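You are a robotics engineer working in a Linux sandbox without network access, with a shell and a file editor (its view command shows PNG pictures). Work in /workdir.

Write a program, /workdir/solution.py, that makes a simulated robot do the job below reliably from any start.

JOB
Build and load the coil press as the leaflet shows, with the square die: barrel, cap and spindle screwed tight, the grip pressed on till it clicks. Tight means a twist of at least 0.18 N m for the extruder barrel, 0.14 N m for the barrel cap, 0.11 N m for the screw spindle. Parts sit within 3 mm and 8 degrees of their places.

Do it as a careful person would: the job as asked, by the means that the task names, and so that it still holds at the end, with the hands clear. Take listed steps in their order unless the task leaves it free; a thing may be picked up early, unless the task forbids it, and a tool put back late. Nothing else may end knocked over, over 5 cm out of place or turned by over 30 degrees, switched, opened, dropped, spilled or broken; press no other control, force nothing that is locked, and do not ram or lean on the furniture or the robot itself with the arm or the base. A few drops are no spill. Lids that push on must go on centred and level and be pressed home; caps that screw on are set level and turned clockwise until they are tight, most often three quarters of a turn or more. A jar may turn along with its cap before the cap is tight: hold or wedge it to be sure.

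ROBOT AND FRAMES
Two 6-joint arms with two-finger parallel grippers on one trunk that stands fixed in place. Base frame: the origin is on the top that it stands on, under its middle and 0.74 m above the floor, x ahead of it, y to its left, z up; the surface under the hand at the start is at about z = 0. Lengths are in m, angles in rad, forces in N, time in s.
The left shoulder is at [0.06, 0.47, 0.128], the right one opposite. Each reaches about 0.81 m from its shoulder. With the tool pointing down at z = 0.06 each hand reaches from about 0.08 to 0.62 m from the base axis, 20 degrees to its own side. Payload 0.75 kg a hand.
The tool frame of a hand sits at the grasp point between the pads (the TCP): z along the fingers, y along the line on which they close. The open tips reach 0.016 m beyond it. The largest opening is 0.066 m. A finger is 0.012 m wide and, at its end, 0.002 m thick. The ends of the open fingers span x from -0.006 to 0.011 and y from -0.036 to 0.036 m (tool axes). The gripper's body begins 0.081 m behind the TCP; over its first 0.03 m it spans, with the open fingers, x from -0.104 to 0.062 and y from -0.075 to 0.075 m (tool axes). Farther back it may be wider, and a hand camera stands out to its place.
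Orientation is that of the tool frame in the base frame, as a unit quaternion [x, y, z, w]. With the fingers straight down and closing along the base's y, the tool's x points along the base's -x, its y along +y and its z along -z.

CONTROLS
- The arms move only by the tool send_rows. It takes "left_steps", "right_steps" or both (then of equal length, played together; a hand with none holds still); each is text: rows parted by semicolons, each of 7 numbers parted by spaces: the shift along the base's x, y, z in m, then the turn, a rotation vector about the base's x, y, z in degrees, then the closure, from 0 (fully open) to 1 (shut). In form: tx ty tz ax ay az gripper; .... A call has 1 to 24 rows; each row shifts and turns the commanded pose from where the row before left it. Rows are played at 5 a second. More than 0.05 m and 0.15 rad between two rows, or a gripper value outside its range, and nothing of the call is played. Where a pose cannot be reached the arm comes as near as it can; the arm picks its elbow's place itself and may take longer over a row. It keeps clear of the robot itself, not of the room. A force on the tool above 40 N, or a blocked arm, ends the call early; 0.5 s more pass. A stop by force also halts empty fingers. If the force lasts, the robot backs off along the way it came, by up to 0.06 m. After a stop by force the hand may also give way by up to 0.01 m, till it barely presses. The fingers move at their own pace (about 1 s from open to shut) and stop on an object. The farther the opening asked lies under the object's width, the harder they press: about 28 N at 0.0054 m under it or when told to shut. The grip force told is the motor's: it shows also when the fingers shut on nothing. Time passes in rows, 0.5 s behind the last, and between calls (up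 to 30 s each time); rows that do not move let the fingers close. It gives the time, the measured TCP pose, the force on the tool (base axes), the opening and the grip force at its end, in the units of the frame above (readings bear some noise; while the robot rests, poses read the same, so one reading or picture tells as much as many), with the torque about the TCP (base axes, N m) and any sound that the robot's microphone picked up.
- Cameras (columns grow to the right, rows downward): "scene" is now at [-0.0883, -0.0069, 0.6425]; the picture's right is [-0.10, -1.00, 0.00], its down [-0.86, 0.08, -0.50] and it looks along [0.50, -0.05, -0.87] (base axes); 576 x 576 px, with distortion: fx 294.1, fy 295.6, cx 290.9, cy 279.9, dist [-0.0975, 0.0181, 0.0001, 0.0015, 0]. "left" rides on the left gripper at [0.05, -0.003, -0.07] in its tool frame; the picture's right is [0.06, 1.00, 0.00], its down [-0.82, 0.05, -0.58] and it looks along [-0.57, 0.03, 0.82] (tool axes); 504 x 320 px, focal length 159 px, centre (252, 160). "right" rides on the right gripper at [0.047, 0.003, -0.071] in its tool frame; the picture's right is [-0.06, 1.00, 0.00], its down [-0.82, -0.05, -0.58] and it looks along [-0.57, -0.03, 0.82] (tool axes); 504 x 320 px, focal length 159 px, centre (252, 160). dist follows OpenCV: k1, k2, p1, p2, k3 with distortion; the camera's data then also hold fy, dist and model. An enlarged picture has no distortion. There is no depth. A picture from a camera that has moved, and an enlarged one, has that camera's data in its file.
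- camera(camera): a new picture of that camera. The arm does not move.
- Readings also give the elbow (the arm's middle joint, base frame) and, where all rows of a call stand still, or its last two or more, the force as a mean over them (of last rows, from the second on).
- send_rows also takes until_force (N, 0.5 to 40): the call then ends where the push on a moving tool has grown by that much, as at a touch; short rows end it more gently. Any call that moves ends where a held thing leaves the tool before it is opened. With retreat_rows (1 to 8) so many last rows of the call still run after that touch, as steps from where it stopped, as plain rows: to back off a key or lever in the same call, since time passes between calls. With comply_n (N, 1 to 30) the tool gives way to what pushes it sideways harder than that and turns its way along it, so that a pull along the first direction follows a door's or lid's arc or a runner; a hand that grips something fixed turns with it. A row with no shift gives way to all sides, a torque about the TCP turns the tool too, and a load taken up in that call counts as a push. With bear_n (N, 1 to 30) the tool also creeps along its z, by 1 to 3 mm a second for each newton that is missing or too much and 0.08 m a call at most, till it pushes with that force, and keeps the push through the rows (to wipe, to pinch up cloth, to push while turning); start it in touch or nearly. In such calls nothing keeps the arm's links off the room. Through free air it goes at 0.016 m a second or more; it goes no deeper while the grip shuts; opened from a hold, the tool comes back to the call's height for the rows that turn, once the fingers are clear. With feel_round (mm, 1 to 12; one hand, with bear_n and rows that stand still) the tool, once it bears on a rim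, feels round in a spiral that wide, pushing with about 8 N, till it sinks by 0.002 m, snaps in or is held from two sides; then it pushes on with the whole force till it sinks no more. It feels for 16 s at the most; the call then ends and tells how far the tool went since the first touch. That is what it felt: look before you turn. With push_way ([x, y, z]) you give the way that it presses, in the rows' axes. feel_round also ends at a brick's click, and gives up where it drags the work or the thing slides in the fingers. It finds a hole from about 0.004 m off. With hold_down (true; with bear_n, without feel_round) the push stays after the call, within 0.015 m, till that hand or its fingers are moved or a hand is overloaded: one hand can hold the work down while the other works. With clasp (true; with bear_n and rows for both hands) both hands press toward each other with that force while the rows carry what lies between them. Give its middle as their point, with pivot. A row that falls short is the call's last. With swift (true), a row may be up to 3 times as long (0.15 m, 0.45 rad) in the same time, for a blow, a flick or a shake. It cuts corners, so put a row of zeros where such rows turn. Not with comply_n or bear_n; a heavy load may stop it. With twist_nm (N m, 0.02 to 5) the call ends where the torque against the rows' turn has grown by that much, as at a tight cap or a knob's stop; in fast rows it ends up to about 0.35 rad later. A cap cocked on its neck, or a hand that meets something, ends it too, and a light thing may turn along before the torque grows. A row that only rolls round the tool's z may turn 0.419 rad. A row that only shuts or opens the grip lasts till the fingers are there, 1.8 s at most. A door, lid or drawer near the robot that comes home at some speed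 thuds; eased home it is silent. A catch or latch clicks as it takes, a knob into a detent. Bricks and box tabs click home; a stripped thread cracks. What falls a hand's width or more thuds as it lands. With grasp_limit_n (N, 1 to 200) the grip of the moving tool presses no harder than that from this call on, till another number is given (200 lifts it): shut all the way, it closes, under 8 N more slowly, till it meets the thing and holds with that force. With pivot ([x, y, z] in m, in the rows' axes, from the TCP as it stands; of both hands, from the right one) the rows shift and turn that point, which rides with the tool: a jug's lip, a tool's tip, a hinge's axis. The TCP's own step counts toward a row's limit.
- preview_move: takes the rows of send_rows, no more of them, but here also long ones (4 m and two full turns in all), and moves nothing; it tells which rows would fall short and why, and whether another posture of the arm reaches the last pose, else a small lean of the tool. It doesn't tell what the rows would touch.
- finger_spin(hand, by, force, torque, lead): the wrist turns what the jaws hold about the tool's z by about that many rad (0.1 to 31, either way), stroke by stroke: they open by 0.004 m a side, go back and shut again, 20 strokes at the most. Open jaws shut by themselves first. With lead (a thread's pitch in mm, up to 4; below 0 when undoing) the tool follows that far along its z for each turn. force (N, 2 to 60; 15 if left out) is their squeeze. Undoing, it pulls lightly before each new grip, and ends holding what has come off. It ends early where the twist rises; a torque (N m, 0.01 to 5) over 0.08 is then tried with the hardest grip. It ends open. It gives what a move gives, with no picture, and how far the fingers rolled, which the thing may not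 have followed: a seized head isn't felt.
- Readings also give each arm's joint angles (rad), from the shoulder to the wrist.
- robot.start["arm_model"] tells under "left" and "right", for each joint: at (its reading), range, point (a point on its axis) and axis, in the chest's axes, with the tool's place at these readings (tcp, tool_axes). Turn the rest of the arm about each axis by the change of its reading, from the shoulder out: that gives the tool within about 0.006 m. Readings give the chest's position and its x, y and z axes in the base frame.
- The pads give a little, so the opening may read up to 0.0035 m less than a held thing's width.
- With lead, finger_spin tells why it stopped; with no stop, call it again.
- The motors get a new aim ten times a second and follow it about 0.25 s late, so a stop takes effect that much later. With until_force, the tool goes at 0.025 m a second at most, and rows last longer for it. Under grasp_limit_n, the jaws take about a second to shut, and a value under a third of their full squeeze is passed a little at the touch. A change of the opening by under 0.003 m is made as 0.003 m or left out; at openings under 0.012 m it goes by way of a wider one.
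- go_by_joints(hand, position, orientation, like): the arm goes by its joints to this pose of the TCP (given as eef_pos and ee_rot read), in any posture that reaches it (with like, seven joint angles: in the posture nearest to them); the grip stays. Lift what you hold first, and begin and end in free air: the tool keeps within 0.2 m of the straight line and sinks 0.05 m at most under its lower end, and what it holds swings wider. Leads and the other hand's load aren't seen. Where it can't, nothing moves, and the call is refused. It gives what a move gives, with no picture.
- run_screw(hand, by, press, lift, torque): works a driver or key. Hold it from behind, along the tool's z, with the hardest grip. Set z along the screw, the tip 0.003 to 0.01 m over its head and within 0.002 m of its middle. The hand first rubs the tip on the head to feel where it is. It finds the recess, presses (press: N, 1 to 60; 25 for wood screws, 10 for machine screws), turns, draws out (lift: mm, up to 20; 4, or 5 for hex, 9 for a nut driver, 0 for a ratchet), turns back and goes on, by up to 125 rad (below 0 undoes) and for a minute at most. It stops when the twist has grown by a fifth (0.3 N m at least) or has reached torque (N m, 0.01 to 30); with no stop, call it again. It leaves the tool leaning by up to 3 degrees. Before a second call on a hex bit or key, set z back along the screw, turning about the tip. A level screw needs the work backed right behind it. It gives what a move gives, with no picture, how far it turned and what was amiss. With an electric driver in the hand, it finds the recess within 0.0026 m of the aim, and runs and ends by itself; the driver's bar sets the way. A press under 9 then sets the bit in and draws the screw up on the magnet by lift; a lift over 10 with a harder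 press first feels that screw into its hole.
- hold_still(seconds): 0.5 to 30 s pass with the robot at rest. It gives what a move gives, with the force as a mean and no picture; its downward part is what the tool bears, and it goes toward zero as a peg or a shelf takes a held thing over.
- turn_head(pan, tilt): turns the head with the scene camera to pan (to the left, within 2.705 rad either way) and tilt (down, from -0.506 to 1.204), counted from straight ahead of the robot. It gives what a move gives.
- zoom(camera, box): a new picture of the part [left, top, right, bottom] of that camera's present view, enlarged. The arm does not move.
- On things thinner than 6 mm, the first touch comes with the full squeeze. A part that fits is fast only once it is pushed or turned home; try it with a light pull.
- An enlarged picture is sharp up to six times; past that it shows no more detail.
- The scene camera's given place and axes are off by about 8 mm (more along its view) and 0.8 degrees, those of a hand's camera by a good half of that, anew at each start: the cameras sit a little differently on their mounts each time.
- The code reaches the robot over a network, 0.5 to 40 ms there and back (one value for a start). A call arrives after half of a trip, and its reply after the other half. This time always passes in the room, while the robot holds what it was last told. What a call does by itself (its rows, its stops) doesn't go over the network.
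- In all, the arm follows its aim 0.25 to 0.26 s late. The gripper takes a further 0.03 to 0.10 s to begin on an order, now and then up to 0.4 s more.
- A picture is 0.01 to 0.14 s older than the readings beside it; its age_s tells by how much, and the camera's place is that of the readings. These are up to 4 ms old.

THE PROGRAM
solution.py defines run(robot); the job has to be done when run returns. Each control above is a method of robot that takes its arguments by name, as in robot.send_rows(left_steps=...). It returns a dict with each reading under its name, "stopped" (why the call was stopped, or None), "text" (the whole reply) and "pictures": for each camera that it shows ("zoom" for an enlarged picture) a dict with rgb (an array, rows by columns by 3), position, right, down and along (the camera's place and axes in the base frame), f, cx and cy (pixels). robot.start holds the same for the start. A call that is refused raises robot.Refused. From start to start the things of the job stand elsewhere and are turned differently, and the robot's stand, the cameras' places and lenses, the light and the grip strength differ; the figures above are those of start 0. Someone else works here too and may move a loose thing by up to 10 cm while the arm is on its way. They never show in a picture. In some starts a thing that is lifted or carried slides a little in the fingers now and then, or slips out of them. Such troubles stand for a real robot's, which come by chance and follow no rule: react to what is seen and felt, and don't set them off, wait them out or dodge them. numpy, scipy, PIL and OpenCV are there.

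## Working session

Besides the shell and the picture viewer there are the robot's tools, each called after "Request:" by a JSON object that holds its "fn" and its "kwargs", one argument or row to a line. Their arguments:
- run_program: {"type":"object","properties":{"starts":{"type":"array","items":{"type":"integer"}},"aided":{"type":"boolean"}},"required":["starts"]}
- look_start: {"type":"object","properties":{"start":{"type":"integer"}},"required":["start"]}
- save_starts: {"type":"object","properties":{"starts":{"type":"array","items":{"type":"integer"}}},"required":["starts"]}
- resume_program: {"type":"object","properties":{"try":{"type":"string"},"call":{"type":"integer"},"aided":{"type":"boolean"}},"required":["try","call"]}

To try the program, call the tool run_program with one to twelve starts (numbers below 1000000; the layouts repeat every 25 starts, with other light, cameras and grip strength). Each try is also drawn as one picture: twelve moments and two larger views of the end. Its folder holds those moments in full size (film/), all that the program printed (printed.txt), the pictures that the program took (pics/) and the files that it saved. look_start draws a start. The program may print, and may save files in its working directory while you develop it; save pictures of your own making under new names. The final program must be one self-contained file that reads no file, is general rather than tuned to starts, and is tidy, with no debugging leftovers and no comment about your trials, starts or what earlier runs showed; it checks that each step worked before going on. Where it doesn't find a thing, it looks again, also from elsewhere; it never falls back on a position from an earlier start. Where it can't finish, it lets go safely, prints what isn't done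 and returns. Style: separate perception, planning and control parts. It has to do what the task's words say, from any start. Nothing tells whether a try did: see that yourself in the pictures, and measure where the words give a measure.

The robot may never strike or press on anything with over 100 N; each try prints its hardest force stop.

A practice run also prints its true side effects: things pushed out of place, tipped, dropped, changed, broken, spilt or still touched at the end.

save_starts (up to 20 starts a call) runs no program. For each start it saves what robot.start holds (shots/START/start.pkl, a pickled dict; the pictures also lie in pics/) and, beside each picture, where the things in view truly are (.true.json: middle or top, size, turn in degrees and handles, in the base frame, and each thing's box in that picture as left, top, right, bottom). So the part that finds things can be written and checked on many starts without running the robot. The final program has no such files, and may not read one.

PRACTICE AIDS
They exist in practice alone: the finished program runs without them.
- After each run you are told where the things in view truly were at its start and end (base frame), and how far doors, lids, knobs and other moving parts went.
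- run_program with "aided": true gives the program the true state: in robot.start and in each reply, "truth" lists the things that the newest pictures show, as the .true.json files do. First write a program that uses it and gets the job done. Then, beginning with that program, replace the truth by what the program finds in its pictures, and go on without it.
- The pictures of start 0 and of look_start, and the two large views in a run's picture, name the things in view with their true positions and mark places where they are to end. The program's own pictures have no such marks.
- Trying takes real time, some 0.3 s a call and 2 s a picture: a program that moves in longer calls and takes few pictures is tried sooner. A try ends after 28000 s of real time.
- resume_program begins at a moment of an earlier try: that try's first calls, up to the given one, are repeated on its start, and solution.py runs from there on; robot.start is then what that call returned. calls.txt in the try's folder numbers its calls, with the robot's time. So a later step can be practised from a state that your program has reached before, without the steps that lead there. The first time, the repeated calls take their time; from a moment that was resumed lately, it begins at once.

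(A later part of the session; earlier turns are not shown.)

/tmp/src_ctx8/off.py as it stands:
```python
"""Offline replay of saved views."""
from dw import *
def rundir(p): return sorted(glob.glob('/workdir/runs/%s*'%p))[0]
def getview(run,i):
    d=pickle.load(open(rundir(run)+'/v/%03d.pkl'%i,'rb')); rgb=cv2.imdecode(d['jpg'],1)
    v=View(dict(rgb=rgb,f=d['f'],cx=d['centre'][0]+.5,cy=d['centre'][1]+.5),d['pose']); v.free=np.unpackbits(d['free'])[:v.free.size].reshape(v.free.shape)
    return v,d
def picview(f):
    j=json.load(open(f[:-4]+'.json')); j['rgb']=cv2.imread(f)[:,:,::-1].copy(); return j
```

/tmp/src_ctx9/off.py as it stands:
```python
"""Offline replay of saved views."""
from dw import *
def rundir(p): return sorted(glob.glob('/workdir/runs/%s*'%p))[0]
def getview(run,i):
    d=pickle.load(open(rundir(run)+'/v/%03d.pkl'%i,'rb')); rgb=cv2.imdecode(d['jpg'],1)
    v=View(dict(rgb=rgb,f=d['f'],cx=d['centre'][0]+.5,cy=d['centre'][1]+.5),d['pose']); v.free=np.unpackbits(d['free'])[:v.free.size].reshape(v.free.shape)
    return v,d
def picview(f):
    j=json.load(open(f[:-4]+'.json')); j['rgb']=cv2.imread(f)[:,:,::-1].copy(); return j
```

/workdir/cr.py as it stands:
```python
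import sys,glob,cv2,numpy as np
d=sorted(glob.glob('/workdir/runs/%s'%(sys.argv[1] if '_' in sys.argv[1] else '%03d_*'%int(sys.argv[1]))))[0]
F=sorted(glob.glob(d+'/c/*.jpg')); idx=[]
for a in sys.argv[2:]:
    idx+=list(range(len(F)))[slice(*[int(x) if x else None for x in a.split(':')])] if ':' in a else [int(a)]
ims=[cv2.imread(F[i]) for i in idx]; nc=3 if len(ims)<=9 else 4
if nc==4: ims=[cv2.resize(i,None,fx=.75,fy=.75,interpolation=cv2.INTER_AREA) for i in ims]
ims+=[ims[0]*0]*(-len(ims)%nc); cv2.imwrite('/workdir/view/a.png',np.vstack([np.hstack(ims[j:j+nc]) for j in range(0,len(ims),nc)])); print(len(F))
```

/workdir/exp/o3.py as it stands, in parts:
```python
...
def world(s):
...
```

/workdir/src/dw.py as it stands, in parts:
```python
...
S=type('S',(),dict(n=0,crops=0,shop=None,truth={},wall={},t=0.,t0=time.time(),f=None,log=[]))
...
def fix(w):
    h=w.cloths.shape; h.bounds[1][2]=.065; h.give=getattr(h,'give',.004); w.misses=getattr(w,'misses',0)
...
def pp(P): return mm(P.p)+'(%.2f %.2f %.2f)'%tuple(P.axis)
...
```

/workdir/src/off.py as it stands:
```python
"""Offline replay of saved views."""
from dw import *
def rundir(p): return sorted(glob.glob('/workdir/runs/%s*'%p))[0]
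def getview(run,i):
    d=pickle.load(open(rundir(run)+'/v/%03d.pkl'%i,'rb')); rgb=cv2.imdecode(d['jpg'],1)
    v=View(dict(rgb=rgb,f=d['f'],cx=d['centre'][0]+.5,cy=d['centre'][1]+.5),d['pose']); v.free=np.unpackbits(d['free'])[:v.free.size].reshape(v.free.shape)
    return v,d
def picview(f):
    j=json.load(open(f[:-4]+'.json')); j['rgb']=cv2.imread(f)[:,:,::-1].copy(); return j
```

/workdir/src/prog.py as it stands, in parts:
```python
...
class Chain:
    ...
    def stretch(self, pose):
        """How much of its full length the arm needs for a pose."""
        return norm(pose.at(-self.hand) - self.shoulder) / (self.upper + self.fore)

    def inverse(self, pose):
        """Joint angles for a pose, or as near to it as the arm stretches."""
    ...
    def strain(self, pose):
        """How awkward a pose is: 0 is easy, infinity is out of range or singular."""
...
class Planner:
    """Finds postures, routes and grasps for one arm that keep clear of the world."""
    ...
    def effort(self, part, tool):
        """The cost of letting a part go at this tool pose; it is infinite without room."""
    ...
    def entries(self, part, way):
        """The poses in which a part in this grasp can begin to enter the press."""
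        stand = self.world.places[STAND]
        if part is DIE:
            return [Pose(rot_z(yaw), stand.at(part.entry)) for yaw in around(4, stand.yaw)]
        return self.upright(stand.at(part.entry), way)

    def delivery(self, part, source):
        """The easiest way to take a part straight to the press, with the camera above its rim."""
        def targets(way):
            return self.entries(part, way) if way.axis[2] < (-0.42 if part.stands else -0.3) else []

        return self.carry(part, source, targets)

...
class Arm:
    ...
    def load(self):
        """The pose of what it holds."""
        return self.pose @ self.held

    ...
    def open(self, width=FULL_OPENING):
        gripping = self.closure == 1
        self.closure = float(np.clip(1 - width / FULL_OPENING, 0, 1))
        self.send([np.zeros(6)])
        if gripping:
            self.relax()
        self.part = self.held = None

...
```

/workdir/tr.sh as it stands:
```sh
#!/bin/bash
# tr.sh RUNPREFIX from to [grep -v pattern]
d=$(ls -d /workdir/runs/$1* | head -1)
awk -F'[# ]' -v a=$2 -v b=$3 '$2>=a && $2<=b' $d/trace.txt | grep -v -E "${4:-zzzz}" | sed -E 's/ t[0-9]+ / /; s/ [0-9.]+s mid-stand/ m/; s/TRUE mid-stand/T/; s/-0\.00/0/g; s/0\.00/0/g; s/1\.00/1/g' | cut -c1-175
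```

```bash
cd /workdir && for d in runs/05[0-3]*; do awk -v r=${d: -3} '/HOOK/{h=$4" lean "$6" "$8$9$10} /STOP/{s=s" STOP"} /HOOK/{s=""} /led in/{if(h!=""){l=$0; sub(/.*led in None /,"",l); sub(/ F .*/,"",l); o=h" "l s; h=""; w=1}} /on press/{if(w){p=$5" "$6" "$7$8$9; w=2}} />> The sealing/{if(w){print r, o, "|", $7,$8,$9; w=0}}' $d/trace.txt; done | cut -c1-130
```

```text
125 r lean 32 [-0.650.760. #86 t227 led in [-1.0 0.2 62.0] tilt 0.06 | is not in
125 r lean 41 [-0.360.930. #121 t282 led in [-0.4 0.5 71.1] tilt 0.06 | stayed on the
125 r lean 41 [-0.340.940. #137 t303 led in [-1.4 0.2 67.5] tilt 0.06 | stayed on the
125 r lean 41 [-0.30.950. #151 t323 led in [-0.8 -0.5 68.3] tilt 0.07 | stayed on the
125 r lean 42 [-0.930.360. #164 t345 led in [-1.7 -1.1 60.5] tilt 0.08 | is in place.
126 r lean 40 [-0.840.550. #111 t278 led in [-1.7 -1.0 64.4] tilt 0.07 | is not in
126 r lean 50 [-0.980.220. #143 t326 led in [-1.2 -0.6 62.0] tilt 0.07 | is in place.
128 r lean 32 [0.69-0.73 #83 t233 led in [-0.1 -1.4 63.9] tilt 0.07 | is not in
128 r lean 43 [0.84-0.54 #123 t296 led in [0.5 -1.7 67.5] tilt 0.07 | stayed on the
128 r lean 43 [0.39-0.92 #140 t320 led in [2.5 -2.0 67.1] tilt 0.07 STOP | stayed on the
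128 r lean 54 [-1.-0.010. #190 t407 led in [0.2 -2.2 65.7] tilt 0.06 | is not in
133 l lean 1 [-0.940.340. #90 t248 led in [-0.8 1.2 66.4] tilt 0.06 | is in place.
135 r lean 33 [0.68-0.74 #106 t264 led in [0.8 -1.0 66.4] tilt 0.07 | is in place.
140 l lean 39 [0.480.870. #162 t412 led in [-1.0 0.9 64.0] tilt 0.07 | is in place.
151 r lean 32 [0.68-0.73 #82 t213 led in [1.3 -0.5 65.6] tilt 0.08 | is in place.
152 r lean 32 [0.66-0.75 #89 t220 led in [1.9 1.3 67.7] tilt 0.08 | is in place.
153 r lean 34 [0.72-0.69 #84 t228 led in [1.5 -0.2 65.8] tilt 0.08 | is in place.
160 r lean 32 [0.7-0.72 #81 t224 led in [1.0 -0.5 67.0] tilt 0.08 | is in place.
165 l lean 38 [0.480.880. #153 t388 led in [1.0 1.3 67.0] tilt 0.08 | is in place.
167 r lean 1 [-0.93-0.360. [-1.2 1.3 73.2] tilt 0.07 STOP | stayed on the
167 r lean 2 [-0.93-0.360. [-1.4 -0.9 71.8] tilt 0.07 STOP | stayed on the
167 r lean 3 [-0.94-0.350. [-3.3 2.1 70.4] tilt 0.07 STOP | stayed on the
167 r lean 3 [-0.94-0.350. [-2.3 0.7 72.7] tilt 0.07 STOP | stayed on the
167 r lean 3 [-0.94-0.350. [-0.7 1.7 70.9] tilt 0.07 STOP | stayed on the
167 r lean 2 [-0.51-0.860. [0.9 -2.0 72.7] tilt 0.06 STOP | stayed on the
167 r lean 5 [-0.940.350. [-0.4 0.4 65.8] tilt 0.08 | is in place.
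177 r lean 32 [0.62-0.78 [0.2 -1.0 62.9] tilt 0.08 | is in place.
179 r lean 41 [0.45-0.89 [-0.2 -2.0 62.1] tilt 0.09 | is in place.
180 r lean 39 [-0.720.70. [-1.6 -1.0 62.2] tilt 0.08 | is not in
180 r lean 47 [-0.940.330. [-1.5 2.9 76.7] tilt 0.07 STOP | stayed on the
181 r lean 41 [-0.870.490. [-1.5 -0.8 61.5] tilt 0.09 | is not in
181 r lean 40 [-0.410.910. [-0.4 1.6 63.7] tilt 0.08 | is in place.
182 r lean 32 [0.48-0.88 [0.6 -1.0 63.5] tilt 0.09 | is not in
182 r lean 51 [0.98-0.17 [2.0 0.9 63.3] tilt 0.08 | is in place.
184 r lean 33 [0.65-0.76 [2.0 -0.2 67.2] tilt 0.09 | is in place.
185 r lean 24 [0.61-0.79 [1.2 -0.3 66.5] tilt 0.08 | is in place.
188 l lean 2 [0.20.980. [1.6 0.9 71.6] tilt 0.06 STOP | stayed on the
188 l lean 10 [-0.8-0.60. [3.5 -1.6 66.4] tilt 0.08 | stayed on the
188 l lean 8 [-0.920.380. [3.0 1.8 67.1] tilt 0.07 | stayed on the
188 l lean 9 [-0.920.390. [0.3 1.5 63.9] tilt 0.08 | is in place.
190 l lean 40 [0.650.760. [1.3 0.2 64.6] tilt 0.08 | is in place.
194 r lean 32 [0.67-0.74 [0.7 -0.8 67.6] tilt 0.09 | is in place.
197 r lean 32 [0.69-0.72 [1.5 -0.6 64.5] tilt 0.08 | is in place.
```

```bash
cd /workdir && for r in 180 181 182; do awk '/HOOK/{p=1} p{print} /not in its seat/{exit}' runs/053_start$r/trace.txt | sed -E 's/ t[0-9]+ / /; s/ [0-9.]+s mid-stand/ m/' | grep -v "stand \[.*stand\|extruder stand" | tail -12 | cut -c1-170; done; python cr.py 053_start180 20 22 ; cp view/a.png view/b.png;  python cr.py 053_start181 21 23; python - <<'E'
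import cv2,numpy as np
a=cv2.imread('/workdir/view/a.png'); b=cv2.imread('/workdir/view/b.png'); cv2.imwrite('/workdir/view/a.png',np.vstack([b,a]))
E
```

```text
#89     foot [2.6 -4.1 66.0] aim [3.2 -3.1 68.0] tilt 0.32 F [20 16 -1]
#90     foot [-1.0 -0.6 65.6] aim [-3.6 3.5 68.0] tilt 0.32 F [21 14 -3]
#91     foot [-1.7 -1.0 62.2] aim [-2.9 2.8 67.0] tilt 0.16 F [20 15 -3]
#92     foot [-1.6 -1.0 62.2] aim [-2.1 2.1 65.8] tilt 0.08 F [14 12 -3]
#92 led in None [-1.6 -1.0 62.2] tilt 0.08 F [14. 12. -3.] op 3.5
#93  c20 r sealing ring [536.5 -27.4 73.7](0.07 -0.07 1.00) e0.77 c1.00 s0.64 d [0.3 0.6 -0.4] m [-1.1 -0.5 64.2] TRUE mid-stand [-1.0 0.0 64.0] y-2 t6
#93   on press [-0.3 1.3 61.8](-0.07 -0.07 1.00) yaw 170
#99  c21 r sealing ring [536.1 -30.3 75.2](0.07 -0.05 1.00) e0.28 c1.00 s0.29 d [-1.5 -3.3 13.2] m [-1.5 -3.3 65.7] TRUE mid-stand [2.0 -4.0 65.0] y-5 t28
#99   on press [-3.1 1.8 63.3](-0.05 -0.07 1.00) yaw -0
#100  c22 r sealing ring [539.9 -30.2 75.0](0.24 -0.39 0.89) e0.80 c1.00 s0.80 d [2.7 -4.1 -4.4] m [2.7 -4.1 65.2] TRUE mid-stand [2.0 -4.0 65.0] y-5 t28
#100   on press [-3.2 -1.9 63.0](-0.40 -0.23 0.89) yaw -91
#100 >> The sealing ring is not in its seat.
#103     foot [1.0 -1.7 63.4] aim [3.9 -2.2 68.0] tilt 0.32 F [7 3 5]
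#104     foot [-1.3 -0.6 62.0] aim [-4.4 2.5 68.0] tilt 0.32 F [27 14 -4]
#105     foot [-1.4 -0.8 62.5] aim [-3.5 2.0 67.0] tilt 0.16 F [23 13 -4]
#106     foot [-1.5 -0.8 61.5] aim [-2.6 1.5 64.5] tilt 0.09 F [22 13 -4]
#106 led in None [-1.5 -0.8 61.5] tilt 0.09 F [22. 13. -4.] op 3.8
#107  c21 r sealing ring [545.3 -72.1 73.8](0.02 -0.13 0.99) e0.72 c1.00 s0.57 d [0.4 0.9 0.4] m [-0.9 0.0 64.4] TRUE mid-stand [0.0 0.0 64.0] y11 t8
#107   on press [0.3 1.0 62.0](-0.13 -0.03 0.99) yaw -170
#113  c22 r sealing ring [551.7 -69.9 59.9](-0.01 -0.07 1.00) e0.38 c1.00 s0.37 d [5.4 2.3 -1.9] m [5.4 2.3 50.6] TRUE mid-stand [2.0 -1.0 64.0] y9 t24
#113   on press [2.8 -5.3 48.1](-0.07 0.00 1.00) yaw 0
#114  c23 r sealing ring [545.6 -71.1 74.6](0.26 -0.31 0.91) e0.73 c1.00 s0.73 d [-0.1 0.6 -4.6] m [-0.1 0.6 65.0] TRUE mid-stand [2.0 -1.0 64.0] y9 t24
#114   on press [1.3 0.8 62.8](-0.30 -0.28 0.91) yaw -85
#114 >> The sealing ring is not in its seat.
#84     foot [-2.3 3.4 66.4] aim [-2.1 4.0 68.0] tilt 0.32 F [17 20  1]
#85     foot [-0.7 -0.6 65.8] aim [2.4 -4.4 68.0] tilt 0.31 F [17 22  0]
#86     foot [-0.3 -1.3 64.3] aim [1.9 -3.5 67.0] tilt 0.16 F [15 18 -3]
#87     foot [0.6 -1.0 63.5] aim [1.4 -2.6 65.2] tilt 0.09 F [18 18 -1]
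#87 led in None [0.6 -1.0 63.5] tilt 0.09 F [18. 18. -1.] op 3.4
#88  c19 r sealing ring [530.1 -70.5 75.0](-0.04 0.08 1.00) e0.79 c1.00 s0.66 d [0.0 -0.1 -0.1] m [0.5 -1.0 65.8] TRUE mid-stand [1.0 -1.0 65.0] y66 t5
#88   on press [-1.1 -0.6 63.4](0.08 0.04 1.00) yaw -117
#94  c20 r sealing ring [534.4 -67.6 64.3](0.09 -0.01 1.00) e0.40 c1.00 s0.42 d [5.1 1.7 2.7] m [5.1 1.7 55.1] TRUE mid-stand [-1.0 4.0 66.0] y61 t30
#94   on press [1.8 -4.9 52.7](-0.01 -0.09 1.00) yaw -0
#95  c21 r sealing ring [528.2 -65.7 75.7](-0.14 0.47 0.87) e0.80 c1.00 s0.81 d [-1.8 4.8 -3.3] m [-1.8 4.8 66.3] TRUE mid-stand [-1.0 4.0 66.0] y61 t30
#95   on press [3.7 1.4 64.1](0.47 0.14 0.87) yaw -86
#95 >> The sealing ring is not in its seat.
51
59
```

View /workdir/view/a.png

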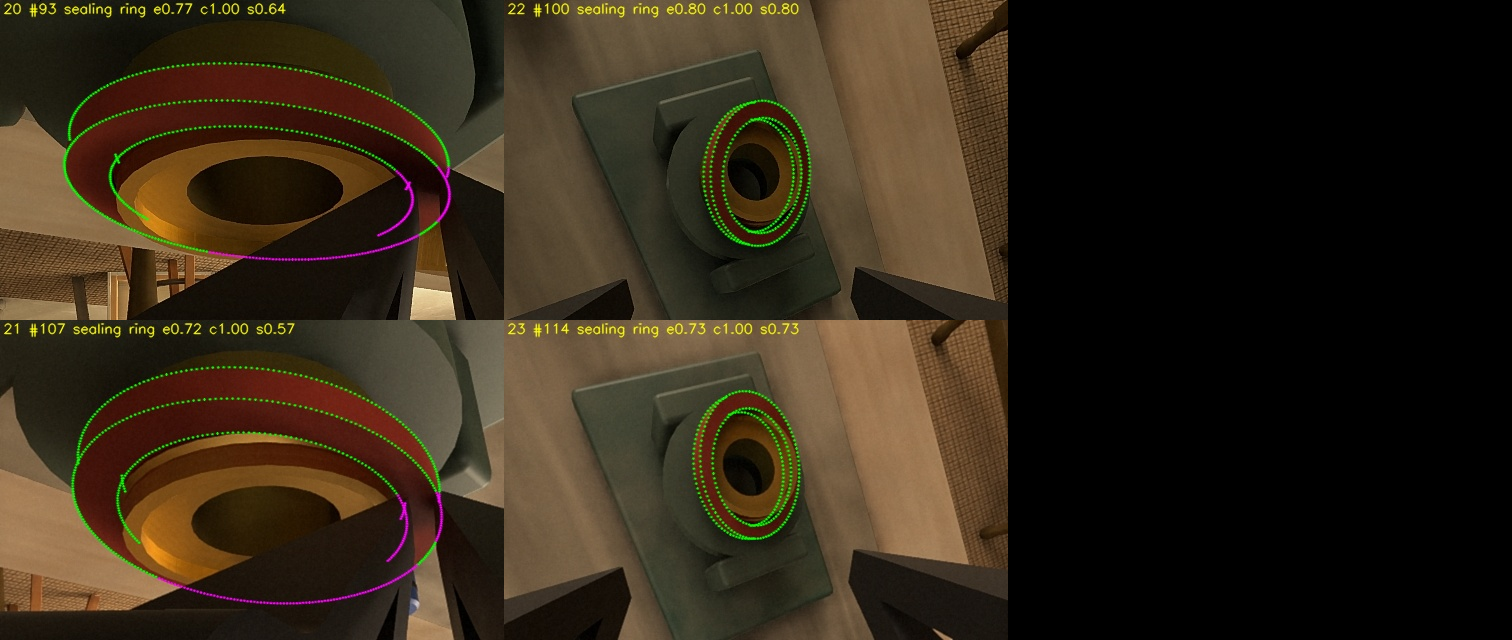

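```bash
cd /workdir && ./tr.sh 053_start180 100 330 "place |delivery|ruder stand|foot \[|on press" | cut -c1-165 | head -70
```

```text
#100  c22 r sealing ring [539.9 -30.2 75.0](0.24 -0.39 0.89) e0.80 c1 s0.80 d [2.7 -4.1 -4.4] m [2.7 -4.1 65.2] T [2.0 -4.0 65.0] y-5 t28
#100 >> The sealing ring is not in its seat.
#103  c23 r sealing ring [539.8 -30.5 75.3](0.25 -0.39 0.89) e0.85 c0.52 s0.56 d [-0.1 -0.4 0.3] m [2.6 -4.5 65.5] T [2.0 -4.0 65.0] y-5 t28
#104  c24 r sealing ring [544.1 -30.2 58.8](0 0 1) e0.34 c0.45 s0.20 d [3.7 1.2 -16.2] m [6.3 -3.2 49.3] T [2.0 -4.0 65.0] y-5 t28
#104 PICK r sealing ring cost 1.4 lean 40 tool [ 0.39  0.56 -0.73] -> [537.8 -27.0 80.0](0 0 1)
#108  c25 r sealing ring [539.3 -29.8 74.9](0.24 -0.40 0.88) e0.77 c1 s0.79 d [-0.5 0.7 -0.3] m [2.0 -3.8 65.1] T [2.0 -4.0 65.0] y-5 t28
#118 shut 20 op 4.3 F 20
#120  c26 r sealing ring [536.4 -31.9 118.1](0.32 -0.39 0.86) e0.39 c1 s0.40 d [-2.4 -0.4 -0.4] m [-0.7 -5.8 108.2] T [0.0 -6.0 108.0] y-14 t31
#121  c27 r sealing ring [536.2 -31.7 117.5](0.35 -0.37 0.86) e0.92 c1 s0.79 d [-7.1 -1.8 -1.6] m [-0.8 -5.6 107.6] T [0.0 -5.0 108.0] y-14 t31
#121 held [13.2 -24.8 17.6](-0.73 -0.02 -0.69) op 036
#121 picked held [13.2 -24.8 17.6](-0.73 -0.02 -0.69) op 036
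#123  c28 r stand [537.2 -26.9 11.6](0 -0.01 1) e0.79 c1 s0.65 d [-0.5 -0.0 -0.3] 0.4s
#125  c29 r sealing ring [535.1 -26.5 98.2](0 0 1) e0.87 c1 s0.76 d [-0.1 -0.3 -0.0] m [-2.3 0.8 89.0] T [-2.0 1.0 89.0] y35 t1
#125 held [13.4 -24.7 17.4](-0.73 -0.02 -0.68) op 035
#125 HOOK r lean 47 ahead [-0.94  0.33  0.  ] [0.0 0.0]
#133 STOP stopped in row 3 (right hand): the held thing left the tool; the commanded pose is now the measured one
#136 led in None [-1.5 2.9 76.7] tilt 0.07 F [20. 13. -2.] op 0.0
#137  c30 r sealing ring [529.4 -22.0 97.5](0.05 -0.03 1) e0.28 c1 s0.26 d [-6.5 2.4 9.2] m [-7.9 5.2 88.3] T [2.0 -2.0 65.0] y34 t26
#137 >> The sealing ring stayed on the rim.
#139 >> Trouble: the sealing ring slipped out of the fingers.
#143  c31 r sealing ring [535.9 -28.8 77.8](0.08 -0.04 1) e0.27 c1 s0.31 d [-1.3 -1.6 16.2] m [-1.3 -1.6 68.6] T [2.0 -2.0 65.0] y34 t26
#144  c32 r sealing ring [539.4 -29.1 74.9](0.39 -0.20 0.90) e0.79 c1 s0.80 d [3.0 -2.4 -4.1] m [3.0 -2.4 65.5] T [2.0 -2.0 65.0] y34 t26
#144 >> The sealing ring is not in its seat.
#147  c33 r sealing ring [539.5 -28.6 74.5](0.39 -0.21 0.90) e0.79 c0.49 s0.51 d [0.1 0.5 -0.4] m [3.1 -1.8 65.1] T [2.0 -2.0 65.0] y34 t26
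#148  c34 r sealing ring [544.2 -27.1 65.0](0 0 1) e0.30 c0.52 s0.19 d [3.7 2.0 -9.3] m [6.8 0.2 55.8] T [2.0 -2.0 65.0] y34 t26
#148 PICK r sealing ring cost 1.6 lean 52 tool [ 0.39  0.56 -0.73] -> [537.3 -27.3 79.6](0 0 1)
#152  c35 r sealing ring [539.0 -28.2 74.3](0.38 -0.22 0.90) e0.66 c1 s0.72 d [-0.6 0.3 -0.3] m [2.6 -1.5 64.9] T [2.0 -2.0 65.0] y34 t26
#155 shut 20 op 3.9 F 20
#156 STOP stopped in row 4 (right hand): the held thing left the tool; the commanded pose is now the measured one
#157 >> Trouble: the sealing ring slipped out of the fingers.
#161  c36 r sealing ring [542.2 -22.1 61.2](0.12 0.06 0.99) e0.40 c1 s0.40 d [5.2 5.3 -0.5] m [5.2 5.3 52.0] T [1.0 3.0 65.0] y32 t26
#162  c37 r sealing ring [538.9 -26.1 74.8](0.20 0.40 0.90) e0.81 c1 s0.81 d [2.1 2.1 -4.2] m [2.1 2.1 65.4] T [1.0 3.0 65.0] y32 t26
#162 >> The sealing ring is not in its seat.
#165  c38 r sealing ring [538.8 -26.0 74.5](0.20 0.40 0.90) e0.80 c0.71 s0.64 d [-0.2 0.2 -0.4] m [1.9 2.3 65.0] T [1.0 3.0 65.0] y32 t26
#166  c39 r sealing ring [542.2 -22.5 62.8](0 0 1) e0.28 c0.51 s0.19 d [2.9 2.5 -11.4] m [4.9 4.7 53.6] T [1.0 3.0 65.0] y32 t26
#166   ferry right 2.9 s cost inf
#166 PICK r sealing ring cost 3.8 lean -65 tool [ 0.63  0.26 -0.73] -> [537.3 -27.3 79.6](0 0 1)
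#172  c40 r sealing ring [538.6 -25.9 74.9](0.20 0.40 0.90) e0.88 c1 s0.40 d [-0.2 0.0 0.5] m [1.8 2.3 65.5] T [1.0 3.0 65.0] y32 t26
#179 shut 20 op 0.0 F 0
#181 >> Trouble: the fingers missed the sealing ring.
#187  c41 r sealing ring [538.4 -26.4 74.5](0.20 0.40 0.90) e0.79 c0.72 s0.64 d [-0.2 -0.4 -0.5] m [1.6 1.9 65.1] T [1.0 2.0 65.0] y32 t26
#188  c42 r sealing ring [546.0 -24.0 59.7](0 0 1) e0.37 c0.58 s0.26 d [7.1 1.5 -14.5] m [8.6 3.3 50.6] T [1.0 2.0 65.0] y32 t26
#188   ferry right 2.8 s cost inf
#188 PICK r sealing ring cost 3.8 lean -65 tool [ 0.64  0.26 -0.73] -> [537.3 -27.3 79.6](0 0 1)
#194  c43 r sealing ring [538.1 -26.2 75.2](0.20 0.40 0.89) e0.93 c1 s0.36 d [-0.3 0.2 0.7] m [1.3 2.0 65.8] T [1.0 2.0 65.0] y32 t26
#194 >> Trouble: the sealing ring does not lie as it was seen.
#200  c44 r sealing ring [547.2 -23.6 62.4](-0.01 0.07 1) e0.36 c1 s0.34 d [9.8 3.9 0.8] m [9.8 3.9 53.2] T [1.0 2.0 65.0] y32 t26
#201  c45 r sealing ring [539.0 -26.3 74.5](0.20 0.40 0.90) e0.77 c1 s0.78 d [2.1 1.9 -4.5] m [2.1 1.9 65.1] T [1.0 2.0 65.0] y32 t26
#201 >> The sealing ring is not in its seat.
#204  c46 r sealing ring [538.6 -26.5 74.3](0.20 0.40 0.90) e0.81 c0.71 s0.65 d [-0.3 -0.2 -0.2] m [1.8 1.8 64.9] T [1.0 2.0 65.0] y32 t26
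#205  c47 r sealing ring [545.8 -24.8 59.4](0 0 1) e0.33 c0.57 s0.23 d [6.7 0.7 -14.6] m [8.5 2.4 50.3] T [1.0 2.0 65.0] y32 t26
#205   ferry right 3.5 s cost inf
#205 PICK r sealing ring cost 3.8 lean -65 tool [ 0.64  0.26 -0.73] -> [537.3 -27.3 79.6](0 0 1)
#211  c48 r sealing ring [538.6 -26.1 74.6](0.20 0.39 0.90) e0.80 c1 s0.37 d [0.0 0.3 0.2] m [1.8 2.1 65.2] T [1.0 2.0 65.0] y32 t26
#211 >> Trouble: the sealing ring does not lie as it was seen.
#217  c49 r sealing ring [539.2 -24.1 79.1](0.03 -0.04 1) e0.35 c1 s0.37 d [1.9 3.1 17.5] m [1.9 3.1 70.0] T [1.0 2.0 65.0] y32 t26
#218  c50 r sealing ring [538.9 -26.2 74.5](0.20 0.40 0.90) e0.78 c1 s0.79 d [2.1 2.1 -4.6] m [2.1 2.1 65.1] T [1.0 2.0 65.0] y32 t26
#218 >> The sealing ring is not in its seat.
#218 >> Stopped: the sealing ring could not be built in. Not built in: sealing ring, square die, extruder barrel, terracotta clay plug, white clay plug, extruder pis
#220 end wall 651 cpu 109 {'turn_head': array([1.  , 0.47, 0.  ]), 'camera': array([1.  , 0.94, 0.  ]), 'send_rows': array([ 155.  ,  196.02, 1697.  ]), 'zoom': arra
```

```bash
cd /workdir && cat > /tmp/v.py <<'E'
import sys; sys.path.insert(0,'/workdir/src')
from off import *
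for run,k in (('053_start167',1),('053_start188',0)):
    w=pickle.load(open(rundir(run)+'/ck_0.pkl','rb')); fix(w); arm=w.arms[k]; P=Planner(w.world,arm)
    S.quiet=True
    c=P.delivery(RING,w.world.places[RING])
    print(run,c.cost,pp(w.world.places[STAND]),pp(w.world.places[LEAFLET]))
    for t in P.entries(RING,c.grasp):
        tool=t@c.grasp; q=arm.chain.inverse(tool)
        print(' %.2f %.2f'%(P.effort(RING,tool),arm.chain.strain(tool)),np.round(q,2),'gap %.3f'%P.gap(q),'stretch %.2f'%arm.chain.stretch(tool))
print(arm.chain.limits)
E
python /tmp/v.py; ./tr.sh 053_start188 60 150 "place |delivery|ruder stand|on press|held" | cut -c1-150 | grep -A12 HOOK | tail -32
```

```text
053_start167 0.09536042652825846 [457.8 -143.3 12.0](0.00 0.00 1.00) [244.1 -36.2 1.2](0.00 -0.00 1.00)
 0.43 0.43 [ 0.74  0.63  1.07 -0.    1.44  0.05] gap 0.003 stretch 0.91
 0.29 0.29 [ 0.74  0.59  1.13  0.    1.42 -0.27] gap 0.003 stretch 0.89
 0.59 0.59 [ 0.73  0.66  1.01 -0.    1.47  0.36] gap 0.003 stretch 0.92
 0.18 0.18 [ 0.74  0.57  1.17  0.    1.4  -0.55] gap 0.003 stretch 0.88
 0.71 0.71 [ 0.73  0.68  0.97 -0.    1.49  0.63] gap 0.003 stretch 0.93
 0.08 0.08 [ 0.73  0.54  1.21  0.    1.38 -0.83] gap 0.003 stretch 0.87
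 0.80 0.80 [ 0.72  0.71  0.93 -0.    1.51  0.9 ] gap 0.003 stretch 0.93
 0.06 0.06 [ 0.72  0.52  1.25  0.    1.37 -1.2 ] gap 0.003 stretch 0.86
 0.88 0.88 [ 0.7   0.72  0.9  -0.    1.52  1.23] gap 0.003 stretch 0.94
 0.30 0.30 [ 0.65  0.55  1.21  0.    1.39 -2.66] gap 0.003 stretch 0.88
 0.69 0.69 [ 0.65  0.65  1.03 -0.    1.46  2.57] gap 0.003 stretch 0.91
053_start188 0.24483134091001343 [149.1 -55.2 12.0](0.00 0.00 1.00) [484.2 6.0 0.9](-0.00 0.00 1.00)
 0.59 0.59 [ 1.45  0.66  1.01 -0.    1.47  0.05] gap 0.003 stretch 0.92
 0.74 0.74 [ 1.45  0.7   0.95 -0.    1.5   0.36] gap 0.003 stretch 0.93
 0.45 0.45 [ 1.45  0.63  1.07  0.    1.44 -0.27] gap 0.003 stretch 0.91
 0.86 0.86 [ 1.44  0.73  0.9  -0.    1.52  0.63] gap 0.003 stretch 0.94
 0.33 0.33 [ 1.45  0.6   1.12  0.    1.42 -0.55] gap 0.003 stretch 0.90
 0.96 0.96 [ 1.43  0.75  0.85 -0.    1.54  0.9 ] gap 0.003 stretch 0.95
 0.23 0.23 [ 1.44  0.58  1.16  0.    1.41 -0.84] gap 0.003 stretch 0.89
 1.04 1.04 [ 1.41  0.77  0.82 -0.    1.55  1.23] gap 0.003 stretch 0.95
 0.15 0.15 [ 1.43  0.55  1.2   0.    1.39 -1.2 ] gap 0.003 stretch 0.88
 0.84 0.84 [ 1.36  0.69  0.96 -0.    1.49  2.57] gap 0.003 stretch 0.93
 0.45 0.45 [ 1.36  0.58  1.15  0.    1.41 -2.66] gap 0.003 stretch 0.89
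[[-3.05  3.05]
 [-1.82  1.22]
 [ 0.03  3.11]
 [-3.05  3.05]
 [-1.83  2.2 ]
 [-3.05  3.05]]
#111     foot [4.4 2.1 77.1] aim [4.4 2.0 74.8] tilt 0.32 F [  3 -18   0]
#112     foot [5.1 1.6 74.8] aim [4.3 1.9 74.1] tilt 0.32 F [  4 -16   0]
#113     foot [4.4 2.3 72.6] aim [4.4 1.8 73.5] tilt 0.33 F [  4 -19   0]
#114     foot [4.6 0.4 69.1] aim [4.3 1.7 68.0] tilt 0.33 F [-4 18 -2]
#115     foot [3.4 -1.2 66.8] aim [-3.3 -4.0 68.0] tilt 0.31 F [-1 24 -2]
#116     foot [3.2 -1.3 66.3] aim [-2.5 -3.4 67.0] tilt 0.15 F [-1 26 -4]
#117     foot [3.5 -1.6 66.4] aim [-1.7 -2.8 65.2] tilt 0.08 F [-1 27  0]
#117 led in None [3.5 -1.6 66.4] tilt 0.08 F [-1. 27.  0.] op 4.2
#118  c23 l sealing ring [152.4 -55.9 79.1](0.05 0 1) e0.88 c1 s0.57 d [-0.3 0.7 0.8] m [3.3 -0.8 69.6] T [3.0 -1.0 69.0] y88 t4
#118 >> The sealing ring stayed on the rim.
#120  c24 l sealing ring [152.6 -59.4 100.3](0.12 0.13 0.98) e0.85 c1 s0.58 d [-0.4 -0.3 -2.6] m [3.6 -3.9 90.9] T [3.0 -4.0 90.0] y87 t11
--
#127 HOOK l lean 8 ahead [-0.92  0.38  0.  ] [-2.0 0.0]
#128     foot [6.3 -3.8 82.7] aim [4.6 -0.6 80.0] tilt 0.30 F [-6 18 -3]
#129     foot [5.3 -2.2 75.6] aim [4.6 -0.6 73.4] tilt 0.33 F [-4  9  0]
#130     foot [4.1 0.3 71.4] aim [4.7 -0.7 73.2] tilt 0.34 F [-6 20 -3]
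#131     foot [5.4 -1.1 71.9] aim [4.6 -0.7 72.8] tilt 0.34 F [ 1 -2  3]
#132     foot [4.9 -0.4 71.2] aim [4.7 -0.7 72.7] tilt 0.34 F [  4 -10   4]
#133     foot [4.1 -0.2 71.3] aim [4.7 -0.7 72.7] tilt 0.35 F [-3  8 -1]
#134     foot [4.1 0.2 72.9] aim [4.6 -0.7 72.7] tilt 0.35 F [-6 19 -4]
#135     foot [5.2 0.2 69.1] aim [4.6 -0.6 68.0] tilt 0.32 F [  8 -25   1]
#136     foot [3.4 1.2 68.5] aim [-4.2 3.0 68.0] tilt 0.31 F [ 12 -32  -1]
#137     foot [3.0 1.5 67.4] aim [-3.2 2.6 67.0] tilt 0.15 F [  9 -30  -3]
#138     foot [3.0 1.8 67.1] aim [-2.3 2.3 64.9] tilt 0.07 F [  7 -26   0]
#138 led in None [3.0 1.8 67.1] tilt 0.07 F [  7. -26.   0.] op 3.8
--
#145 HOOK l lean 9 ahead [-0.92  0.39  0.  ] [0.0 1.3]
#146     foot [5.1 -2.6 81.6] aim [2.9 -1.2 80.0] tilt 0.31 F [-7 18 -4]
#147     foot [3.1 -1.8 74.5] aim [3.0 -1.2 73.3] tilt 0.33 F [-4 12 -1]
#148     foot [3.4 -1.7 74.3] aim [3.0 -1.3 73.1] tilt 0.33 F [-2  2  3]
#149     foot [2.8 -1.1 71.6] aim [3.0 -1.3 73.1] tilt 0.34 F [-5 14 -2]
#150     foot [2.8 -0.6 71.3] aim [3.0 -1.3 72.8] tilt 0.35 F [-7 22 -4]
```

```bash
cd /workdir && grep -B1 -E "does not lie as|is not where it was" runs/05[0-3]*/trace.txt | grep " c[0-9]" | sed -E 's/runs.([0-9]+)_start([0-9]+).trace.txt-/\1 \2 /; s/ t[0-9]+ / /; s/ [0-9.]+s mid-stand/ m/; s/TRUE mid-stand/T/' | cut -c1-175
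```

```text
050 125 #351  c71 r ta clay plug [516.9 -77.7 144.8](-0.02 -0.04 1.00) e0.54 c0.46 s0.34 d [-0.5 -4.4 -0.8] m [-0.4 -1.7 145.3] T [0.0 0.0 86.0] y116 t0
050 126 #183  c42 r ruder barrel [407.3 -280.6 31.6](-0.01 1.00 -0.08) e0.40 c1.00 s0.35 d [3.5 5.3 -10.3] m [-128.7 -152.7 15.8] T [-130.0 -196.0 23.0] y-109 t97
050 126 #637  c103 r barrel cap [431.7 10.2 9.9](0.30 -0.39 0.87) e0.23 c0.39 s0.13 d [10.8 45.3 -1.8] m [-99.1 87.1 7.2] T [-109.0 122.0 11.0] y25 t0
050 126 #1025  c143 r ck hand grip [431.8 -47.8 13.0](-0.32 -0.03 0.95) e0.34 c1.00 s0.31 d [-0.6 -4.6 -9.0] m [-104.5 35.3 10.7] T [-105.0 36.0 10.0] y-93 t0
050 133 #165  c34 r square die [183.1 -25.8 77.9](-0.01 -0.01 1.00) e0.59 c1.00 s0.50 d [1.3 0.4 -5.8] m [0.1 0.4 70.7] T [0.0 0.0 70.0] y174 t0
050 140 #105  c21 l sealing ring [385.4 -117.3 17.5](0.35 0.33 0.87) e0.14 c0.03 s0.05 d [-28.6 -25.5 6.1] m [-214.5 -264.4 7.6] T [-104.0 -273.0 6.0] y121 t0
051 151 #465  c67 l ruder piston [397.2 101.7 3.3](-0.03 0.02 1.00) e0.15 c1.00 s0.08 d [-0.1 1.0 -10.3] m [-128.2 181.6 0.9] T [-86.0 143.0 10.0] y159 t0
051 152 #429  c69 r ruder piston [420.9 1.7 13.6](-0.00 -0.01 1.00) e0.80 c1.00 s0.81 d [0.9 -1.3 -1.8] m [-124.1 79.3 11.4] T [-126.0 78.0 10.0] y164 t0
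051 153 #126  c30 r ruder barrel [340.8 -333.5 37.9](0.08 0.98 -0.18) e0.35 c0.93 s0.33 d [-20.5 0.4 -5.0] m [-187.1 -204.4 17.1] T [-189.0 -279.0 18.0] y58 t86
051 153 #441  c75 r ruder piston [398.1 -14.9 12.9](-0.01 -0.01 1.00) e0.78 c1.00 s0.76 d [-0.7 -0.4 -2.4] m [-134.2 67.0 10.4] T [-134.0 66.0 10.0] y71 t0
051 153 #457  c77 r ruder piston [398.2 -14.8 12.6](-0.01 -0.01 1.00) e0.77 c1.00 s0.76 d [0.1 0.2 -2.8] m [-134.2 67.1 10.1] T [-134.0 66.0 10.0] y71 t0
051 153 #473  c79 r ruder piston [398.3 -14.9 13.0](-0.01 -0.01 1.00) e0.78 c1.00 s0.78 d [-0.5 0.1 -2.5] m [-134.0 67.0 10.5] T [-134.0 66.0 10.0] y71 t0
051 153 #489  c81 r ruder piston [398.2 -14.9 12.9](-0.00 -0.01 1.00) e0.79 c1.00 s0.76 d [-0.3 0.3 -2.4] m [-134.1 67.1 10.4] T [-134.0 66.0 10.0] y71 t0
051 153 #505  c83 r ruder piston [402.2 -14.1 11.8](-0.32 0.01 0.95) e0.35 c1.00 s0.31 d [0.4 0.7 -4.2] m [-133.3 68.0 8.8] T [-134.0 66.0 10.0] y71 t0
051 153 #521  c85 r ruder piston [401.7 -16.1 13.4](-0.28 0.06 0.96) e0.33 c1.00 s0.32 d [0.5 -0.8 -2.5] m [-133.4 66.4 10.5] T [-134.0 66.0 10.0] y71 t0
051 153 #538  c87 r ruder piston [398.2 -14.7 13.0](-0.01 -0.00 1.00) e0.77 c1.00 s0.76 d [-0.0 -0.8 -2.5] m [-134.2 67.2 10.5] T [-134.0 66.0 10.0] y71 t0
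051 153 #554  c89 r ruder piston [398.2 -14.9 12.8](-0.01 -0.01 1.00) e0.78 c1.00 s0.76 d [-0.6 -0.2 -2.6] m [-134.1 67.0 10.3] T [-134.0 66.0 10.0] y71 t0
051 153 #571  c91 r ruder piston [398.3 -14.7 13.0](-0.00 -0.01 1.00) e0.77 c1.00 s0.77 d [0.1 -0.8 -2.4] m [-134.0 67.2 10.5] T [-134.0 66.0 10.0] y71 t0
051 153 #587  c93 r ruder piston [400.3 -16.3 14.6](-0.15 -0.02 0.99) e0.36 c1.00 s0.34 d [0.7 -1.9 -0.9] m [-133.4 65.5 12.0] T [-134.0 66.0 10.0] y71 t0
051 164 #452  c83 l ruder piston [384.9 132.6 5.8](0.02 0.18 0.98) e0.43 c1.00 s0.41 d [0.7 0.1 -2.7] m [-164.8 201.7 3.8] T [-164.0 202.0 4.0] y14 t32
051 164 #467  c85 l ruder piston [385.2 132.4 6.3](-0.00 0.19 0.98) e0.43 c1.00 s0.43 d [1.2 0.1 -2.7] m [-164.8 201.7 4.2] T [-164.0 202.0 4.0] y14 t32
051 165 #715  c105 l crew spindle [756.2 212.5 13.2](0.93 0.01 0.37) e0.19 c0.93 s0.24 d [44.3 -21.8 13.4] m [176.6 75.2 14.5] T [-212.0 37.0 17.0] y-117 t81
051 165 #767  c107 l crew spindle [774.8 323.6 -4.6](0.88 0.34 0.33) e0.26 c0.92 s0.33 d [59.2 -18.5 -5.2] m [193.4 198.9 -5.0] T [-212.0 37.0 17.0] y-117 t81
053 167 #253  c58 r ruder barrel [431.9 -347.7 34.0](-0.98 0.21 -0.00) e0.40 c1.00 s0.39 d [7.0 -1.8 -10.6] m [-72.2 -194.0 22.6] T [-70.0 -194.0 20.0] y79 t90
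053 167 #270  c60 r ruder barrel [429.1 -347.7 31.5](-0.98 0.21 0.01) e0.38 c1.00 s0.40 d [4.2 -2.2 -11.0] m [-74.8 -193.6 20.7] T [-70.0 -194.0 20.0] y79 t90
053 167 #290  c63 r ruder barrel [442.8 -350.0 29.7](-0.98 0.20 0.06) e0.47 c1.00 s0.36 d [16.6 -6.1 -12.2] m [-61.2 -196.4 21.0] T [-70.0 -194.0 20.0] y79 t90
053 167 #594  c113 r barrel cap [430.5 1.1 31.3](-0.01 -0.05 1.00) e0.14 c1.00 s0.14 d [8.4 0.9 19.2] m [-27.0 143.2 29.9] T [16.0 116.0 11.0] y3 t0
053 180 #194  c43 r sealing ring [538.1 -26.2 75.2](0.20 0.40 0.89) e0.93 c1.00 s0.36 d [-0.3 0.2 0.7] m [1.3 2.0 65.8] T [1.0 2.0 65.0] y32 t26
053 180 #211  c48 r sealing ring [538.6 -26.1 74.6](0.20 0.39 0.90) e0.80 c1.00 s0.37 d [0.0 0.3 0.2] m [1.8 2.1 65.2] T [1.0 2.0 65.0] y32 t26
053 181 #195  c41 r square die [549.2 -77.2 85.8](-0.62 -0.12 0.78) e0.37 c1.00 s0.34 d [12.8 -1.2 -7.7] m [0.0 -6.5 76.4] T [-14.0 -101.0 5.0] y80 t0
053 182 #772  c115 l ck hand grip [419.0 272.7 13.5](0.00 0.36 0.93) e0.93 c0.07 s0.32 d [-1.3 -0.2 -0.6] m [-111.0 346.0 9.3] T [-107.0 348.0 8.0] y-89 t22
053 182 #792  c117 l ck hand grip [421.1 276.0 18.3](-0.30 -0.07 0.95) e0.74 c0.08 s0.26 d [4.0 -7.2 -1.3] m [-111.9 345.0 14.4] T [-107.0 348.0 8.0] y-89 t22
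053 182 #808  c119 l ck hand grip [418.8 272.6 13.4](0.00 0.36 0.93) e0.93 c0.07 s0.33 d [-0.1 -0.8 -2.0] m [-111.2 345.9 9.2] T [-107.0 348.0 8.0] y-89 t22
053 194 #661  c103 r ck hand grip [426.3 -2.4 12.8](0.02 -0.10 1.00) e0.46 c1.00 s0.40 d [-1.3 -2.1 -9.8] m [-95.3 58.2 10.2] T [-95.0 56.0 10.0] y167 t0
053 197 #315  c58 l ruder piston [658.1 167.1 6.2](0.30 -0.26 0.92) e0.22 c0.06 s0.07 d [53.5 -11.0 -7.5] m [120.3 234.0 2.8] T [7.0 297.0 10.0] y-12 t0
```

```bash
cd /workdir && ./tr.sh 053_start167 245 300 "place |delivery|ruder stand|on press|held" | cut -c1-160 | head -22; python cr.py 053_start167 57 58 59 60 62 63; cp view/a.png view/b.png;  python cr.py 053_start182 115 117 121; cp view/a.png view/c.png; python cr.py 053_start194 101 102 103; python - <<'E'
import cv2,numpy as np
L=[cv2.imread('/workdir/view/%s.png'%k) for k in 'bca']; cv2.imwrite('/workdir/view/a.png',np.vstack(L))
E
```

```text
#245  c56 r square die [456.4 -143.1 76.6](0 -0.01 1) e0.62 c1 s0.62 d [-1.2 0.7 0.3] m [-1.2 0.7 69.8] T [0.0 1.0 70.0] y77 t0
#245 >> The square die is in place.
#245 checkpoint 2 call 245
#245 ===== extruder barrel wall 644
#248  c57 r ruder barrel [426.7 -344.6 23.6](-0.97 0.19 0.15) e0.50 c0.95 s0.48 d [-3.8 0.7 -2.8] m [-76.9 -191.6 19.5] T [-70.0 -194.0 20.0] y79 t90
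#248 PICK r extruder barrel cost 1.5 lean 52 tool [ 0.48 -0.09 -0.87] -> [457.6 -143.9 79.3](0 0 1)
#253  c58 r ruder barrel [431.9 -347.7 34.0](-0.98 0.21 0) e0.40 c1 s0.39 d [7.0 -1.8 -10.6] m [-72.2 -194.0 22.6] T [-70.0 -194.0 20.0] y79 t90
#253 >> Trouble: the extruder barrel does not lie as it was seen.
#253 SEARCH extruder barrel
#262 survey 27.8s
#266  c59 r ruder barrel [427.6 -344.2 23.0](-0.97 0.20 0.12) e0.52 c0.95 s0.48 d [-2.9 1.4 -5.0] m [-76.2 -191.0 17.2] T [-70.0 -194.0 20.0] y79 t90
#266 PICK r extruder barrel cost 1.6 lean 71 tool [ 0.21 -0.04 -0.98] -> [457.6 -143.9 79.3](0 0 1)
#270  c60 r ruder barrel [429.1 -347.7 31.5](-0.98 0.21 0.01) e0.38 c1 s0.40 d [4.2 -2.2 -11.0] m [-74.8 -193.6 20.7] T [-70.0 -194.0 20.0] y79 t90
#270 >> Trouble: the extruder barrel does not lie as it was seen.
#270 SEARCH extruder barrel
#278 survey 34.1s
#282  c61 r ruder barrel [392.8 -352.9 48.1](0.01 1 -0.01) e0.45 c1 s0.41 d [8.9 31.1 14.3] m [-64.2 -161.5 36.2] T [-70.0 -194.0 20.0] y79 t90
#284  c62 r ruder barrel [427.5 -346.1 23.7](-0.96 0.22 0.15) e0.51 c0.94 s0.49 d [-2.7 0.7 -2.3] m [-75.9 -191.9 19.6] T [-70.0 -194.0 20.0] y79 t90
#284 PICK r extruder barrel cost 1.5 lean 52 tool [ 0.48 -0.11 -0.87] -> [457.6 -143.9 79.3](0 0 1)
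#290  c63 r ruder barrel [442.8 -350.0 29.7](-0.98 0.20 0.06) e0.47 c1 s0.36 d [16.6 -6.1 -12.2] m [-61.2 -196.4 21.0] T [-70.0 -194.0 20.0] y79 t90
#290 >> Trouble: the extruder barrel does not lie as it was seen.
#290 SEARCH extruder barrel
286
135
118
```

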